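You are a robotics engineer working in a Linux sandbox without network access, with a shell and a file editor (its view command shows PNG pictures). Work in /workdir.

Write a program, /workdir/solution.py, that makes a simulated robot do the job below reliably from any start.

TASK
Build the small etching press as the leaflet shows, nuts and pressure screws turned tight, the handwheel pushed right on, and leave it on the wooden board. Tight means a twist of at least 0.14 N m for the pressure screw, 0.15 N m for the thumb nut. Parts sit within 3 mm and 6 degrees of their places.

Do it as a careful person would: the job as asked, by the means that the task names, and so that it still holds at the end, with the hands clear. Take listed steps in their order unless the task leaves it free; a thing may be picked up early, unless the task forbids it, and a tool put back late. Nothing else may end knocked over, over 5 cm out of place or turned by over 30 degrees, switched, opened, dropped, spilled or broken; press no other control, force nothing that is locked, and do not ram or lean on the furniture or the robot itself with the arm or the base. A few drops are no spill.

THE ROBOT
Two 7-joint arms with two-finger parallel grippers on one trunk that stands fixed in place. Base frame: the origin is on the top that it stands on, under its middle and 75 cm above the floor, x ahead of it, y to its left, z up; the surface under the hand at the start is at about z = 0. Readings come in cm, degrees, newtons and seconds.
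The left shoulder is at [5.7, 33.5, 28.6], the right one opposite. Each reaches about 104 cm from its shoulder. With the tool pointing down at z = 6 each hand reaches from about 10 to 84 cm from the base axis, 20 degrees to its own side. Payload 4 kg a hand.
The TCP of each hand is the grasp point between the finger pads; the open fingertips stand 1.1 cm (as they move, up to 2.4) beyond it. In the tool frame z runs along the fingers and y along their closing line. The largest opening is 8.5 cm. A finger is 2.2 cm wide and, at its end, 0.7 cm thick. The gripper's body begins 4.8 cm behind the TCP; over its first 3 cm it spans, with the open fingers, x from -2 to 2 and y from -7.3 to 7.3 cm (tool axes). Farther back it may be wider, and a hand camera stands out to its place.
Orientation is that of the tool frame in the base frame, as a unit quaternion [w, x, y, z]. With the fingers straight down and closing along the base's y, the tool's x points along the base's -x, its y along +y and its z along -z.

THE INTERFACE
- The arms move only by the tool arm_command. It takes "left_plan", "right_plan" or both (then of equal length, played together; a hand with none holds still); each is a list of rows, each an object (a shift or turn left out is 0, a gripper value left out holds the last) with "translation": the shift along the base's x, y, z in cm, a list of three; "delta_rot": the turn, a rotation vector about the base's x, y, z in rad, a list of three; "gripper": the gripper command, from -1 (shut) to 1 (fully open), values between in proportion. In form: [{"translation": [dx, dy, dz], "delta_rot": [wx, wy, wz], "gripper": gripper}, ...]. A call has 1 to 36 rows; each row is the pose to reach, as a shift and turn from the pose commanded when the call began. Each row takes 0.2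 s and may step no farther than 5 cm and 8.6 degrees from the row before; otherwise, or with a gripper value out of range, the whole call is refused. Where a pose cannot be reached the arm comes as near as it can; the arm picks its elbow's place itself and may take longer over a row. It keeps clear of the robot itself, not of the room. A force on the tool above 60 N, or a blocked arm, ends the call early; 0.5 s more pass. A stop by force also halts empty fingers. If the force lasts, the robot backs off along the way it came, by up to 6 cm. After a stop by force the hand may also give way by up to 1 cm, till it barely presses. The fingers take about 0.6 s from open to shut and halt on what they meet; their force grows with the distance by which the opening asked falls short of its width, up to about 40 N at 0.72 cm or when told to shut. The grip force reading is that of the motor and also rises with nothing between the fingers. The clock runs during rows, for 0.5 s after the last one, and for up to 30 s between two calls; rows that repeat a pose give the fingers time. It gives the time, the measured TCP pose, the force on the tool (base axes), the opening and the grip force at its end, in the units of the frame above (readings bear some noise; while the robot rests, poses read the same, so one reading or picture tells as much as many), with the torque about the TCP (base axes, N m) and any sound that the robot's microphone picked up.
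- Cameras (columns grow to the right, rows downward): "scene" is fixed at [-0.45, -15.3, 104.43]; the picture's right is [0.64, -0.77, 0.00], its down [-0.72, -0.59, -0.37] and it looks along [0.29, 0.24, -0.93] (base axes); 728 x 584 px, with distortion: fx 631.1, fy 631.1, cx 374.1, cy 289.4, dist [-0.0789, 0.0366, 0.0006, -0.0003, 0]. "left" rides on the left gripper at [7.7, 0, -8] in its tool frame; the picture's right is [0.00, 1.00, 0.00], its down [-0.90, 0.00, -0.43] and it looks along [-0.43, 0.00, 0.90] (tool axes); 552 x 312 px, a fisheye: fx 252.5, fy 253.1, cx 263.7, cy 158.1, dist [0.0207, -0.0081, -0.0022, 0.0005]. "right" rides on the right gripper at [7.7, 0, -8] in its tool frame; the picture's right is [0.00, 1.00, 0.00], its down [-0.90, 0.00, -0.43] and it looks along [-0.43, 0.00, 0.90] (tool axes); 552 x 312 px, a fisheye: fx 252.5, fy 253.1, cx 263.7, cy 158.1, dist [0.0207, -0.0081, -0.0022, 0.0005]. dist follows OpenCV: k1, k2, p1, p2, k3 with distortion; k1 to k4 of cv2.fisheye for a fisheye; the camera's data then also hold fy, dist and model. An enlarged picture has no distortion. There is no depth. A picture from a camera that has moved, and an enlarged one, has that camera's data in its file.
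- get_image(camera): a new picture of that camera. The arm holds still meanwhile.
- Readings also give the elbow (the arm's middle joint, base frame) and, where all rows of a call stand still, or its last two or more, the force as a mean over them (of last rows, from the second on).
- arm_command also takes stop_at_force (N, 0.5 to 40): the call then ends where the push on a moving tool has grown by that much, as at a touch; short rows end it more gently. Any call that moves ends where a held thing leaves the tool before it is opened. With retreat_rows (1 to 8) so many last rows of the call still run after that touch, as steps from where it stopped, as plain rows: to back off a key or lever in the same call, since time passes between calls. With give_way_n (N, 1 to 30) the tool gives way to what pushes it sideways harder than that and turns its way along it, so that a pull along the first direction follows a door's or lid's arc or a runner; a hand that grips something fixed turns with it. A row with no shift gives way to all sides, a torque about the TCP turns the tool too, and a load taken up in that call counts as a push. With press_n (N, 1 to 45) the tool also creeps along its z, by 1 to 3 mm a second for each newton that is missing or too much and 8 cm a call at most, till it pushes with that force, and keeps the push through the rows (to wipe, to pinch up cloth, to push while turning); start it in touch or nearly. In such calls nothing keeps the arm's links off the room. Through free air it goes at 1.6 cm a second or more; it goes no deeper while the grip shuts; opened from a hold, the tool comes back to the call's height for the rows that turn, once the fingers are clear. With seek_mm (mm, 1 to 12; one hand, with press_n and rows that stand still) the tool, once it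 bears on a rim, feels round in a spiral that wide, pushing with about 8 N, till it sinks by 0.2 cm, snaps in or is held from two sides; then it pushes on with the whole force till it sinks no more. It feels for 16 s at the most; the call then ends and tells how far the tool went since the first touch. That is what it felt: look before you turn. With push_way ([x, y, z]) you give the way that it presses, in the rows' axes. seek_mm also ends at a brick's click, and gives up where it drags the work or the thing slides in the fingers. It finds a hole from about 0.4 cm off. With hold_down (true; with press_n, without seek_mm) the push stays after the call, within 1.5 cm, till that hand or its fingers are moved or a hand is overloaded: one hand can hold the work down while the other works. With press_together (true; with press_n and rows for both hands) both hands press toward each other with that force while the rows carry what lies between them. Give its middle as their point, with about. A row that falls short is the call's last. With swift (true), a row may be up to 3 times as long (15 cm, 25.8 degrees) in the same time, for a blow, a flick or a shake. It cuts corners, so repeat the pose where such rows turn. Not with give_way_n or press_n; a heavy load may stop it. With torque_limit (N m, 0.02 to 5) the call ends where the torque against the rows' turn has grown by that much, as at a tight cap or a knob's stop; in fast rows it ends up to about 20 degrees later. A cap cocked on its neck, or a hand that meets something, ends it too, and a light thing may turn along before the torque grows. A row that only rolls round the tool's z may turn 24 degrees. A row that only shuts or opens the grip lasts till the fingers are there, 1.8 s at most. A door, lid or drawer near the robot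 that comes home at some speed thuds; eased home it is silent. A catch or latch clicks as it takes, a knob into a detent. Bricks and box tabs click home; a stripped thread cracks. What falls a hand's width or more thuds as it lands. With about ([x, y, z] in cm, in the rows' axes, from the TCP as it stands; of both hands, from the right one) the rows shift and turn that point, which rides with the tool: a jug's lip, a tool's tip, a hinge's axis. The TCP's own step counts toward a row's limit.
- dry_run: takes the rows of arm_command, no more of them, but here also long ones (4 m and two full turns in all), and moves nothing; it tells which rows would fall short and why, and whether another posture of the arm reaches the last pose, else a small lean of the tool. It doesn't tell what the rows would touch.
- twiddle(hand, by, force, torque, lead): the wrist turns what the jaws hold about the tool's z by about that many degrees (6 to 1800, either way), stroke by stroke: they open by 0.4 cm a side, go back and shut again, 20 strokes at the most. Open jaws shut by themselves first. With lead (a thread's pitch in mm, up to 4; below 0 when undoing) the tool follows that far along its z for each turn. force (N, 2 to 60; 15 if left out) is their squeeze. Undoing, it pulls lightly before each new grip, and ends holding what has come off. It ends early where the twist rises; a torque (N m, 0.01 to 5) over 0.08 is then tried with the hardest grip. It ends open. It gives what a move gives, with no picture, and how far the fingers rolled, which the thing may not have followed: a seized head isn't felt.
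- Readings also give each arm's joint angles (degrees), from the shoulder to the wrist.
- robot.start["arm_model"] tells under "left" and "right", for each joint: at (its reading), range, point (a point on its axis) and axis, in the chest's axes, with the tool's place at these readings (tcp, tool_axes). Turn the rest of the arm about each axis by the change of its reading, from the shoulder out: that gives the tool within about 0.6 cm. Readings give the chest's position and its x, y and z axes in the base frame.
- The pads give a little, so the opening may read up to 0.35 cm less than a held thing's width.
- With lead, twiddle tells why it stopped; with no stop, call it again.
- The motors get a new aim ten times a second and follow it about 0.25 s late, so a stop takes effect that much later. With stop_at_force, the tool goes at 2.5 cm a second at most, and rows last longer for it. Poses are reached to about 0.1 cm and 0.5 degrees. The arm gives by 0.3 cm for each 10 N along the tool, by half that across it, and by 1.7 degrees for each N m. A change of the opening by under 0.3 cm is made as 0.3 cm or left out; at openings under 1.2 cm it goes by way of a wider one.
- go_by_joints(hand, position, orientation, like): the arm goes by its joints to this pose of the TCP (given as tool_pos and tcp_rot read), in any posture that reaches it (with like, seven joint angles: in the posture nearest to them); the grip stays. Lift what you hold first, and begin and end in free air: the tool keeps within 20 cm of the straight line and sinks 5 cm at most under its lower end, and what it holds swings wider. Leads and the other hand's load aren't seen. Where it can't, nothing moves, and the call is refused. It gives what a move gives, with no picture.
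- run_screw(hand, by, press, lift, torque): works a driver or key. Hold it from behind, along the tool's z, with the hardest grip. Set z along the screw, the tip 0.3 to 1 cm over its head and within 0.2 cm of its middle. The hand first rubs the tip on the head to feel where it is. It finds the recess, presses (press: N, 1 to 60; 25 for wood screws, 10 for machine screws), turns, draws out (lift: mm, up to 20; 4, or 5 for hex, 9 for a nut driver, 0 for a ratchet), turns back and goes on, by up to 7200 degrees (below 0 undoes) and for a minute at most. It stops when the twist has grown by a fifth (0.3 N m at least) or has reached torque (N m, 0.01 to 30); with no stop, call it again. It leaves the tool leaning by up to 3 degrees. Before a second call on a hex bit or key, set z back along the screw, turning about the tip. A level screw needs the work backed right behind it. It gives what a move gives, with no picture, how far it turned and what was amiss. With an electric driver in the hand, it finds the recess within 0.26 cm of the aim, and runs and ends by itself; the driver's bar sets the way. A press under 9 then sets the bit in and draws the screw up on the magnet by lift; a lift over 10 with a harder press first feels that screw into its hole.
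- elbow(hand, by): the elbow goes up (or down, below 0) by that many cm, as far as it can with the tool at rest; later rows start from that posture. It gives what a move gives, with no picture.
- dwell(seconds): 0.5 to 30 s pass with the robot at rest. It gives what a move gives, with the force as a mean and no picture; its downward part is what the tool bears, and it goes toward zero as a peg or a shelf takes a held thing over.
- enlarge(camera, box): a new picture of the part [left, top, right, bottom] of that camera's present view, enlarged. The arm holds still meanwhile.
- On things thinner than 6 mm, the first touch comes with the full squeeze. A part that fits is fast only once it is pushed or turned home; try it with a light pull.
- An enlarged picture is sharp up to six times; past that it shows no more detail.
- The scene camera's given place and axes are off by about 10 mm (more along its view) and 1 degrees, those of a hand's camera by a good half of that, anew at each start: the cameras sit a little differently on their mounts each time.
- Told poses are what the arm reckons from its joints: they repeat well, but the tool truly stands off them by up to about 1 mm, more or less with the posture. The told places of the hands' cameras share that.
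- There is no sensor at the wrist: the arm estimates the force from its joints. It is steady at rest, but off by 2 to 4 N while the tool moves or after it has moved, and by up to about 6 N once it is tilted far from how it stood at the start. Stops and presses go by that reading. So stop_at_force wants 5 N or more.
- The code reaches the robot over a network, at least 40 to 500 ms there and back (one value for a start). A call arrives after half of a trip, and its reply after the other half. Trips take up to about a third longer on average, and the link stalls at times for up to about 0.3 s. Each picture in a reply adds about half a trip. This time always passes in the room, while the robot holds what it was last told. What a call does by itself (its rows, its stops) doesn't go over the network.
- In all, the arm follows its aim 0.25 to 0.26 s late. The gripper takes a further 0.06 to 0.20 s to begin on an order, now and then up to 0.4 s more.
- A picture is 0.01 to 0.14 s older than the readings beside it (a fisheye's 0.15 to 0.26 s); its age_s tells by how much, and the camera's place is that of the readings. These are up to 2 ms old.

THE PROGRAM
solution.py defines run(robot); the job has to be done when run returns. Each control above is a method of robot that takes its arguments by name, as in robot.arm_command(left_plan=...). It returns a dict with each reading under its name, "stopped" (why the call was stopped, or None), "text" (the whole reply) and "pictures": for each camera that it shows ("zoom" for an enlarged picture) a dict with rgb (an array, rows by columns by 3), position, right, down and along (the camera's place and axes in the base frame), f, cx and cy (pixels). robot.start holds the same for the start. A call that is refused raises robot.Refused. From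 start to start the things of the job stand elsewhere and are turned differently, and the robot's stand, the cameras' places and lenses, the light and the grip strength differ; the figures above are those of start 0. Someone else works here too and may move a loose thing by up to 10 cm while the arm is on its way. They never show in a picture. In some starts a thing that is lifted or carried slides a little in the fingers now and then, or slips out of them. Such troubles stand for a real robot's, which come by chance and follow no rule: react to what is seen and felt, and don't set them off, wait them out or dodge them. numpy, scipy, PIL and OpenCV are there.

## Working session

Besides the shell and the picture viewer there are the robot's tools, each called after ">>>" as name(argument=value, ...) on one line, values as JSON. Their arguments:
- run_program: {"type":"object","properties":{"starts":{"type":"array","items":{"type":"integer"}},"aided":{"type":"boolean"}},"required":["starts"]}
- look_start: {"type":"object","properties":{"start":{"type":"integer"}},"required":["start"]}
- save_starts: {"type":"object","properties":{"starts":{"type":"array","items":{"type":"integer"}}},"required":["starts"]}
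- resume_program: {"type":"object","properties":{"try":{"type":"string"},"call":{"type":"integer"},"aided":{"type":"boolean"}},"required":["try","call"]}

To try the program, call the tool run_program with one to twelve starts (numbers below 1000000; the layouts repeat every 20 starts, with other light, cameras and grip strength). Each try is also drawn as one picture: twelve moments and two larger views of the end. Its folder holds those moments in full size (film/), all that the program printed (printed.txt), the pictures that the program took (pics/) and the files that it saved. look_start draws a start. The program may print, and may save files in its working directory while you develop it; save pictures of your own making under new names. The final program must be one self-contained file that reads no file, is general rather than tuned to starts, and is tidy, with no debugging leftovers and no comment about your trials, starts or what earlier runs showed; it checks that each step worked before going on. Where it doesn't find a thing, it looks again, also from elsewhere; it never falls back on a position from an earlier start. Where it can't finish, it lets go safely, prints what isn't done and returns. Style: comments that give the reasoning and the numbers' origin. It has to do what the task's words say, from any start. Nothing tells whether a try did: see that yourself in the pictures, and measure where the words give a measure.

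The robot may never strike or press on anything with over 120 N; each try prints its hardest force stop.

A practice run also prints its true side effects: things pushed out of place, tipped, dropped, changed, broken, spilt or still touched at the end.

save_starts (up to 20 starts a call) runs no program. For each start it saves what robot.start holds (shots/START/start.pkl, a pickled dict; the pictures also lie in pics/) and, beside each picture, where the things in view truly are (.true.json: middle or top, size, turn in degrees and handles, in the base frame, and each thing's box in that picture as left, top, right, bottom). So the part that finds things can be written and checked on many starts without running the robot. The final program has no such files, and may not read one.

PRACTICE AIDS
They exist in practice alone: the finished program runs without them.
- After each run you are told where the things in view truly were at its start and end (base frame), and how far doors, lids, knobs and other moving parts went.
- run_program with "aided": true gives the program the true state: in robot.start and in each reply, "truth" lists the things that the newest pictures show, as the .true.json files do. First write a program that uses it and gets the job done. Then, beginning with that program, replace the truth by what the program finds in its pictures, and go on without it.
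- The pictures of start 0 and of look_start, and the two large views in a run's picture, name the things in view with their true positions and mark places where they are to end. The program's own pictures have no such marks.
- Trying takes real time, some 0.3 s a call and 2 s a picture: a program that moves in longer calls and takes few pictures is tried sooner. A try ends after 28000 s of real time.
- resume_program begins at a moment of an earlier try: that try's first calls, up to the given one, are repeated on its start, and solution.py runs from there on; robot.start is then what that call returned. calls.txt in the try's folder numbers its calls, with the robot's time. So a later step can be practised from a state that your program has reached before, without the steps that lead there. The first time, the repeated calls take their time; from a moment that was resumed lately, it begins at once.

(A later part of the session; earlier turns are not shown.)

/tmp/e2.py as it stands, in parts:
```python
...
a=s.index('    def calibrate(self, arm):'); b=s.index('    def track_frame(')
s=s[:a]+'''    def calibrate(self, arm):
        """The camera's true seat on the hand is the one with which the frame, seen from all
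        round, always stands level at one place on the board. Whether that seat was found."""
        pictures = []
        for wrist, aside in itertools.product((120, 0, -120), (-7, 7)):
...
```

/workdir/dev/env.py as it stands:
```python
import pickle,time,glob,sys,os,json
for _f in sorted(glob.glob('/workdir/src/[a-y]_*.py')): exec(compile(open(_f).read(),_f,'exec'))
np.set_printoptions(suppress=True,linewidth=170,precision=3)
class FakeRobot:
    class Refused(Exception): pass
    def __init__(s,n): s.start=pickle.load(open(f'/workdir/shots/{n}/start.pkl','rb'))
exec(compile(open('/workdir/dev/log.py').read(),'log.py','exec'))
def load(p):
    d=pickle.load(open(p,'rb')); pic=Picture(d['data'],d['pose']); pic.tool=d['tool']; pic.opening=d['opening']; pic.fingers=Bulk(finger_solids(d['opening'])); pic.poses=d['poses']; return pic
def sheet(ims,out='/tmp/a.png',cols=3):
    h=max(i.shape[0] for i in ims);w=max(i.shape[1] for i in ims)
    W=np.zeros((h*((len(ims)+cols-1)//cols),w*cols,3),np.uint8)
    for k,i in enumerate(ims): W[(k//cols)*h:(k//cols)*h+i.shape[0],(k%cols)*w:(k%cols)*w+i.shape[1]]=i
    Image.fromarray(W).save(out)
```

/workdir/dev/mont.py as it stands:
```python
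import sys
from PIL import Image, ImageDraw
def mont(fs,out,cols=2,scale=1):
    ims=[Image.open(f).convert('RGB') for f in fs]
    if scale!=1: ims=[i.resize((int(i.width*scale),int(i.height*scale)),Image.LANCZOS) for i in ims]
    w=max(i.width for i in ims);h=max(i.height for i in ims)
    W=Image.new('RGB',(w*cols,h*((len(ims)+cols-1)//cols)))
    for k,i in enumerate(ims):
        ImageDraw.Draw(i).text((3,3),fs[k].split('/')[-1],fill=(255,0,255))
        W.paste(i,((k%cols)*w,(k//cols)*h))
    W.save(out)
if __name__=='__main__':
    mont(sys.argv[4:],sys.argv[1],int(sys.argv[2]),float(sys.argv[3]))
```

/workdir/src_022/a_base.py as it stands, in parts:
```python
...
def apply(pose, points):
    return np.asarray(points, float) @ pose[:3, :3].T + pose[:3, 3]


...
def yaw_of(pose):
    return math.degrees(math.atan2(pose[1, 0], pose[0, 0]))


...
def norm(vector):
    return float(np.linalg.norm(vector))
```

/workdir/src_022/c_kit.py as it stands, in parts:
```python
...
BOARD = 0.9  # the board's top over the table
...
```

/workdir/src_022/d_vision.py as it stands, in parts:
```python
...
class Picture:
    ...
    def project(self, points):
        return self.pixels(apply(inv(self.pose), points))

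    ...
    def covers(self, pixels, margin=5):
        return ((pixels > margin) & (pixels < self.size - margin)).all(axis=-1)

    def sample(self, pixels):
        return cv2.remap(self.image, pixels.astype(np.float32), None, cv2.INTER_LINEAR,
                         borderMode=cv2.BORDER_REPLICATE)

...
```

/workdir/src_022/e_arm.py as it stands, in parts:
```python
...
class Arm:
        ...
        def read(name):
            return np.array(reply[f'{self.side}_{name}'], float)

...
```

View /tmp/a.png

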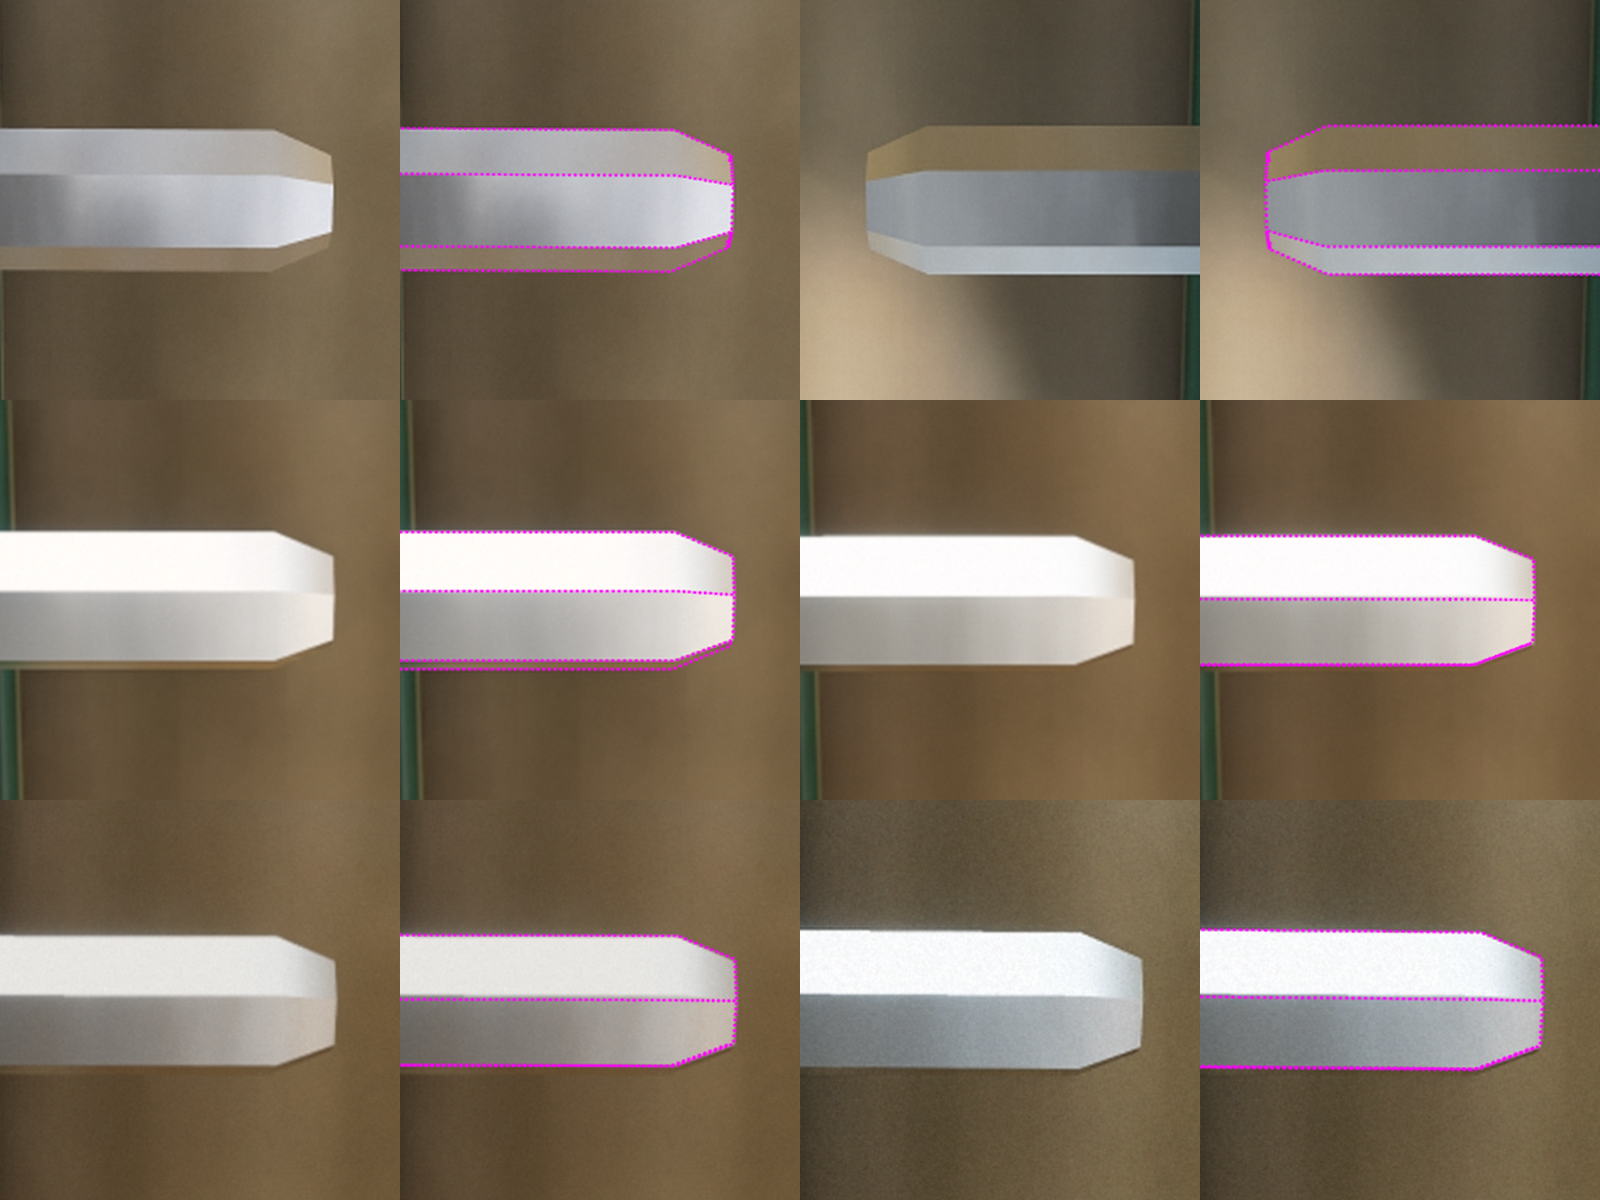

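```bash
cd /workdir && sed -n '757,830p' runs/022_start72/calls.txt | cut -c1-260; ls runs/022_start72 | head
```

```text
757 2538.9 s arm_command
758 2541.0 s arm_command
759 2543.0 s go_by_joints
760 2544.3 s arm_command
761 2544.6 s enlarge
762 2544.9 s enlarge
763 2547.9 s arm_command
764 2552.2 s arm_command
765 2558.2 s go_by_joints
766 2564.0 s arm_command
767 2566.4 s elbow
768 2567.5 s arm_command
769 2569.1 s arm_command
770 2569.3 s enlarge
771 2571.8 s arm_command
772 2572.9 s arm_command
773 2574.9 s arm_command
774 2576.4 s arm_command
775 2577.9 s arm_command
776 2579.8 s arm_command
777 2582.7 s arm_command
778 2583.9 s elbow
779 2585.0 s arm_command
780 2586.5 s arm_command
781 2586.7 s enlarge
782 2588.0 s enlarge
783 2589.5 s arm_command
784 2590.6 s arm_command
785 2591.7 s arm_command
786 2596.3 s arm_command
787 2598.6 s go_by_joints
788 2599.7 s arm_command
789 2604.2 s arm_command
790 2606.9 s arm_command
791 2610.7 s arm_command
792 2612.2 s arm_command
793 2613.9 s arm_command
794 2618.4 s arm_command
795 2621.5 s go_by_joints
796 2623.4 s arm_command
797 2624.9 s arm_command
798 2626.8 s arm_command
799 2628.3 s arm_command
800 2631.8 s arm_command
801 2635.0 s elbow
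802 2636.1 s arm_command
803 2637.4 s arm_command
804 2637.7 s enlarge
805 2638.0 s enlarge
806 2640.1 s arm_command
807 2641.3 s arm_command
808 2643.2 s elbow
809 2644.3 s arm_command
810 2645.6 s arm_command
811 2645.8 s enlarge
812 2646.2 s enlarge
813 2648.3 s arm_command
814 2649.4 s arm_command
815 2650.7 s elbow
816 2651.8 s arm_command
817 2653.2 s arm_command
818 2653.3 s enlarge
819 2653.7 s enlarge
820 2655.9 s arm_command
821 2657.0 s arm_command
822 2658.8 s elbow
823 2659.9 s arm_command
824 2661.2 s arm_command
825 2661.4 s enlarge
826 2661.8 s enlarge
827 2663.9 s arm_command
828 2667.5 s arm_command
829 2673.7 s go_by_joints
830 2673.9 s enlarge
calls.txt
film
film.png
pics
printed.txt
solution.py
```

```bash
cd /workdir && cat runs/022_start63/printed.txt; wc -l runs/022_start63/calls.txt; sed -n '290,400p' runs/022_start63/calls.txt | cut -c1-150
```

```text
bridge: a part slipped; looking again
Not done: a bridge could not be put in. Still to put in: bridge, thumb nut, thumb nut, thumb nut, thumb nut, pressure screw, pressure screw, handwheel.
605 runs/022_start63/calls.txt
290 575.0 s arm_command
291 576.1 s arm_command
292 577.8 s arm_command
293 579.3 s arm_command
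294 581.0 s arm_command
295 582.4 s arm_command
296 584.9 s arm_command
297 586.6 s arm_command
298 588.5 s arm_command
299 588.7 s enlarge
300 589.1 s enlarge
301 591.0 s arm_command
302 596.0 s arm_command
303 599.8 s go_by_joints
304 605.1 s arm_command
305 613.2 s go_by_joints
306 614.9 s arm_command
307 615.1 s enlarge
308 617.5 s arm_command
309 618.6 s arm_command
310 620.5 s arm_command
311 622.3 s arm_command
312 623.8 s arm_command
313 625.7 s arm_command
314 628.0 s arm_command
315 629.5 s arm_command
316 629.8 s enlarge
317 632.5 s enlarge
318 633.7 s arm_command
319 634.8 s arm_command
320 636.0 s arm_command
321 637.1 s arm_command
322 638.2 s arm_command
323 639.7 s arm_command
324 643.9 s arm_command
325 645.0 s arm_command
326 646.7 s arm_command
327 648.2 s arm_command
328 649.9 s arm_command
329 651.3 s arm_command
330 653.9 s arm_command
331 655.6 s arm_command
332 657.8 s arm_command
333 658.0 s enlarge
334 658.3 s enlarge
335 660.4 s arm_command
336 663.7 s arm_command
337 665.4 s arm_command
338 665.6 s enlarge
339 667.6 s arm_command
340 668.7 s arm_command
341 670.7 s arm_command
342 672.7 s arm_command
343 674.2 s arm_command
344 676.0 s arm_command
345 677.4 s arm_command
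346 678.5 s arm_command
347 684.0 s arm_command
348 684.2 s enlarge
349 686.4 s arm_command
350 686.6 s enlarge
351 688.9 s arm_command
352 689.1 s enlarge
353 693.9 s arm_command
354 699.4 s go_by_joints
355 702.1 s arm_command
356 704.3 s go_by_joints
357 704.5 s enlarge
358 712.5 s arm_command
359 714.6 s go_by_joints
360 716.3 s arm_command
361 716.5 s enlarge
362 718.4 s arm_command
363 719.5 s arm_command
364 721.4 s arm_command
365 723.1 s arm_command
366 724.9 s arm_command
367 726.8 s arm_command
368 729.4 s arm_command
369 731.0 s arm_command
370 731.2 s enlarge
371 731.6 s enlarge
372 732.9 s arm_command
373 734.0 s arm_command
374 735.1 s arm_command
375 736.2 s arm_command
376 737.4 s arm_command
377 739.7 s arm_command
378 741.2 s arm_command
379 742.7 s arm_command
380 744.4 s arm_command
381 744.6 s enlarge
382 745.0 s enlarge
383 776.4 s arm_command
384 780.9 s arm_command
385 784.5 s go_by_joints
386 787.4 s arm_command
387 789.4 s go_by_joints
388 789.6 s enlarge
389 792.0 s arm_command
390 794.6 s go_by_joints
391 794.8 s enlarge
392 797.0 s arm_command
393 797.3 s enlarge
394 802.8 s arm_command
395 807.4 s go_by_joints
396 810.2 s arm_command
397 812.5 s go_by_joints
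398 812.7 s enlarge
399 845.7 s arm_command
400 848.6 s arm_command
```

```bash
cd /workdir && ls runs/022_start63/pics | sed -n '1,3p;$p'; python3 - <<'E'
import json,glob
for f in sorted(glob.glob('/workdir/runs/022_start63/pics/*_zoom.json')):
    n=int(f.split('/')[-1][:3])
    if 370<n<470:
        d=json.load(open(f)); print(n, d['position'], round(d['f']))
E
cat shots/63/pics/*scene*.true.json | python3 -c "
import json,sys
d=json.load(sys.stdin)
for t in (d if isinstance(d,list) else d['things']): 
    if any(k in t['name'] for k in ('leaf','board','bridge')): print(t)
"
```

```text
000_left.json
000_left.png
000_right.json
659_zoom.png
374 [25.98, -6.58, 23.93] 268
375 [25.98, -6.58, 23.93] 1162
379 [37.25, -17.26, 18.13] 756
389 [43.58, 34.01, 37.99] 514
391 [43.49, 11.95, 37.96] 514
394 [43.49, -9.93, 38.08] 516
399 [43.46, -31.92, 37.92] 524
403 [52.65, -28.57, 18.15] 797
413 [44.99, 1.16, 21.67] 523
414 [44.99, 1.16, 21.68] 268
424 [45.0, 1.1, 23.47] 312
425 [45.0, 1.1, 23.45] 658
432 [43.62, 34.09, 37.94] 514
435 [43.51, 11.96, 37.93] 513
437 [43.44, -9.97, 38.12] 522
442 [43.45, -32.01, 37.96] 526
447 [43.55, 33.94, 38.07] 520
450 [43.51, 11.93, 38.02] 517
452 [43.5, -9.94, 37.96] 512
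457 [43.43, -31.94, 37.89] 526
462 [43.49, 34.08, 37.98] 517
465 [43.46, 11.99, 38.03] 516
467 [43.43, -10.02, 38.04] 517
{'name': 'wooden board', 'top': [32.8, 1.1, 0.0], 'size': [82.0, 30.0], 'yaw': -90.0}
{'name': 'press bridge', 'centre': [45.0, -17.3, 2.0], 'size': [7.4, 1.8, 0.8], 'yaw': -90.0, 'tilt': 0, 'foot_top_z': [1.6, 2.4], 'box': [490, 242, 536, 262]}
{'name': 'press bridge', 'centre': [45.0, -28.5, 2.0], 'size': [7.4, 1.8, 0.8], 'yaw': -90.0, 'tilt': 0, 'foot_top_z': [1.6, 2.4], 'box': [557, 256, 605, 276]}
```

```bash
cd /workdir && python3 dev/mont.py /tmp/a.png 3 1 runs/022_start63/pics/{394,399,437,442}_zoom.png runs/022_start63/pics/000_scene.png runs/022_start63/film/$(ls runs/022_start63/film | tail -1); ls runs/022_start63/film
```

```text
00_0s.png
01_55s.png
02_105s.png
03_183s.png
04_259s.png
05_364s.png
06_560s.png
07_776s.png
08_1085s.png
09_1275s.png
10_1527s.png
11_1727s.png
```

View /tmp/a.png

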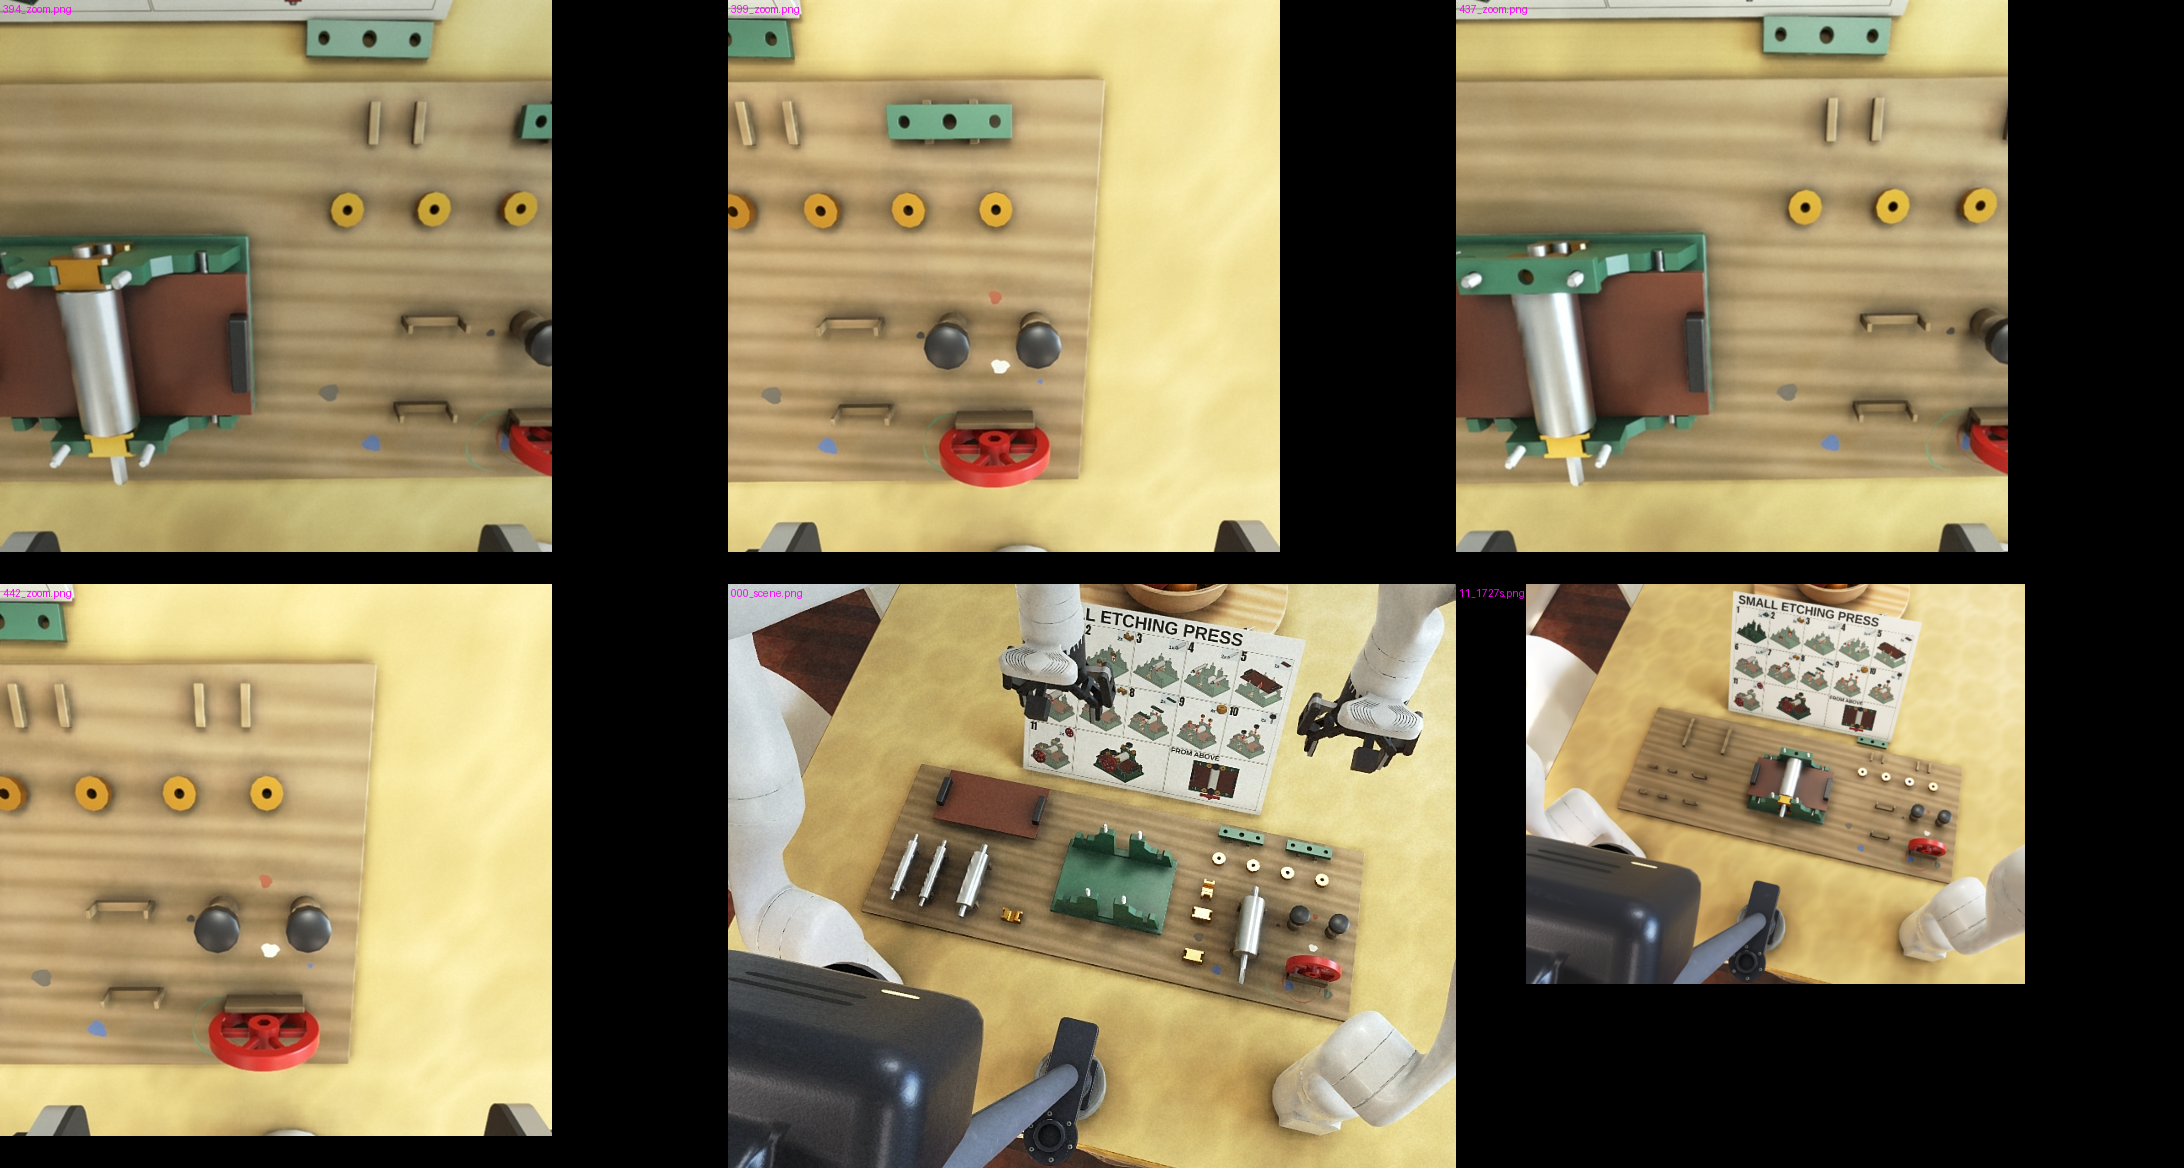

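```bash
cd /workdir && cat > /tmp/l.py <<'E'
exec(open('/workdir/dev/env.py').read())
ims=[]
for d in sorted(glob.glob('runs/020_start*')+glob.glob('runs/024_start*')):
    S=pickle.load(open(d+'/state0.pkl','rb')); B=S['board']
    out=[]
    for f in sorted(glob.glob(d+'/v0[01]*_survey.pkl'))[:4]+glob.glob(d+'/v00*_board.pkl'):
        p=load(f)
        xs=np.arange(12,22,0.05)
        for y in (-12,-4,4,12):
            P=apply(B,np.c_[xs,0*xs+y,0*xs-BOARD]); px=p.project(P)
            if not p.covers(px[:140],1).all(): continue
            c=p.sample(px[None])[0]; ok=p.covers(px,1)
            g=np.linalg.norm(np.diff(c,axis=0),axis=1)*ok[1:]; g[xs[1:]<15.8]=0
            out.append((y,round(float(xs[g.argmax()]),1)))
    p=load(glob.glob(d+'/v00*_board.pkl')[0])
    X,Y=np.meshgrid(np.arange(24,10,-.05),np.arange(25,-25,-.05),indexing='ij')
    im=p.sample(p.project(apply(B,np.dstack([X,Y,0*X-BOARD])))).astype(np.uint8)
    im[int((24-17.5)/.05),::4]=(255,0,0); ims.append(im)
    print(d,np.round(B[:2,3],1),round(yaw_of(B),1),out)
sheet(ims[:12],'/tmp/a.png',2)
E
python3 /tmp/l.py
```

```text
runs/020_start50 [32.8 16.6] 0.1 [(-12, 18.8), (-4, 17.8), (4, 19.0), (12, 17.9)]
runs/020_start51 [32.7  6.2] -0.1 [(-12, 18.8), (-4, 17.8), (4, 19.0), (12, 17.8)]
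runs/020_start52 [32.9  1.1] -0.2 [(-12, 18.8), (-4, 17.8), (4, 18.9), (12, 17.7)]
runs/020_start53 [32.8  1.3] -0.2 [(-12, 18.9), (-4, 17.8), (4, 19.0), (12, 17.7)]
runs/020_start54 [32.8 -3.9] -0.0 [(-12, 18.8), (-4, 17.8), (4, 18.9), (12, 17.7)]
runs/020_start55 [32.8  6.4] -0.3 [(-12, 18.8), (-4, 17.8), (4, 19.0), (12, 17.8)]
runs/020_start56 [32.8  6.2] -0.2 [(-12, 19.0), (-4, 17.8), (4, 19.0), (12, 17.7)]
runs/020_start57 [32.8  6.1] -0.2 [(-12, 18.9), (-4, 17.8), (4, 18.9), (12, 17.8)]
runs/020_start58 [32.9  6.1] -0.1 [(-12, 18.8), (-4, 17.8), (4, 19.0), (12, 17.8)]
runs/020_start59 [32.7  6.2] 0.0 [(-12, 18.9), (-4, 17.8), (4, 19.0), (12, 17.8)]
runs/020_start61 [27.8  1.2] 0.0 [(-12, 18.8), (-4, 17.8), (4, 18.9), (12, 17.7)]
runs/020_start69 [27.8 16.2] -0.2 [(-12, 18.9), (-4, 17.9), (4, 19.0), (12, 17.7)]
runs/024_start62 [27.7  1.2] -0.1 [(-12, 18.9), (-4, 17.8), (4, 19.0), (12, 17.8)]
runs/024_start63 [32.8  1.1] -0.1 [(-12, 18.9), (-4, 17.8), (4, 19.0), (12, 17.8)]
runs/024_start72 [32.8  1.2] -0.0 [(-12, 18.9), (-4, 17.8), (4, 19.0), (12, 17.8)]
runs/024_start81 [27.8  1.2] -0.1 [(-12, 18.8), (-4, 17.9), (4, 19.1), (12, 17.8)]
```

View /tmp/a.png

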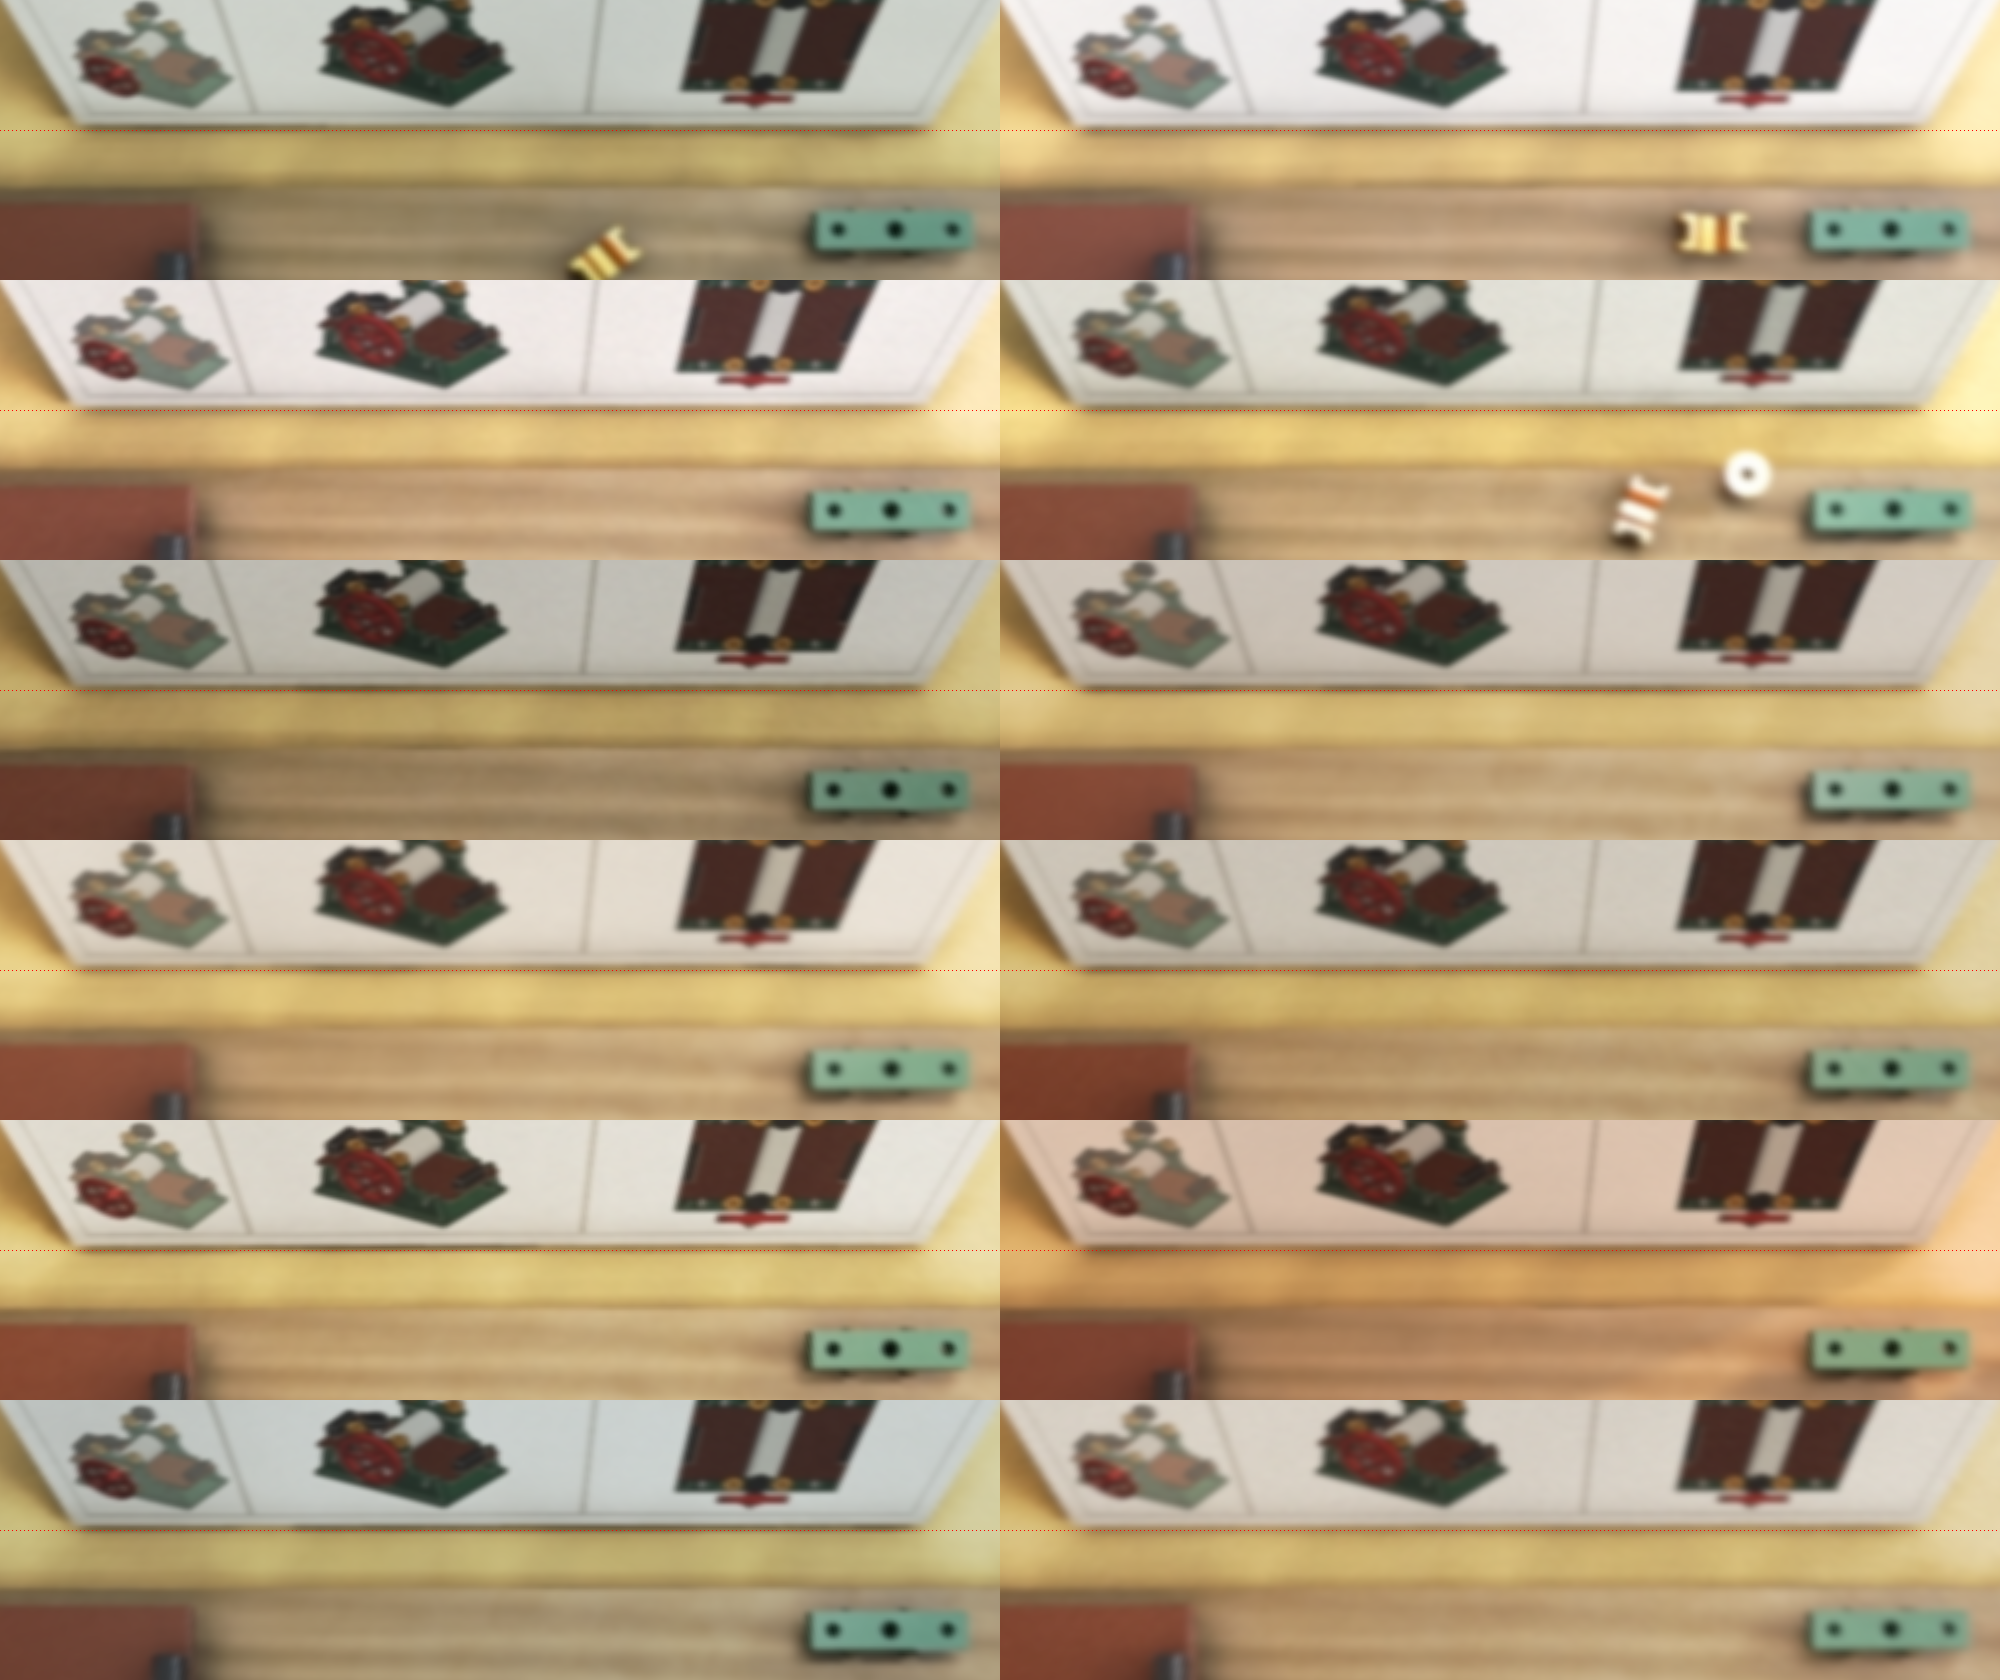

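```bash
cd /workdir && python3 - <<'E'
import json,glob
seen={}
for f in sorted(glob.glob('shots/*/pics/*scene*.true.json')):
    d=json.load(open(f)); L=d if isinstance(d,list) else d['things']
    b=next(t for t in L if t['name']=='wooden board')['top']
    for t in L:
        if not any(k in t['name'] for k in ('press','roller','bearing','nut','wheel','board','bed')):
            c=t.get('centre',t.get('top')); seen.setdefault(t['name'],[]).append((round(c[0]-b[0]),round(c[1]-b[1]),t.get('size')))
print(len(glob.glob('shots/*'))); 
for k,v in seen.items(): print(k,v[:6])
E
python3 dev/mont.py /tmp/a.png 4 0.65 $(ls shots/*/pics/000_scene.png | head -16)
```

```text
24
```

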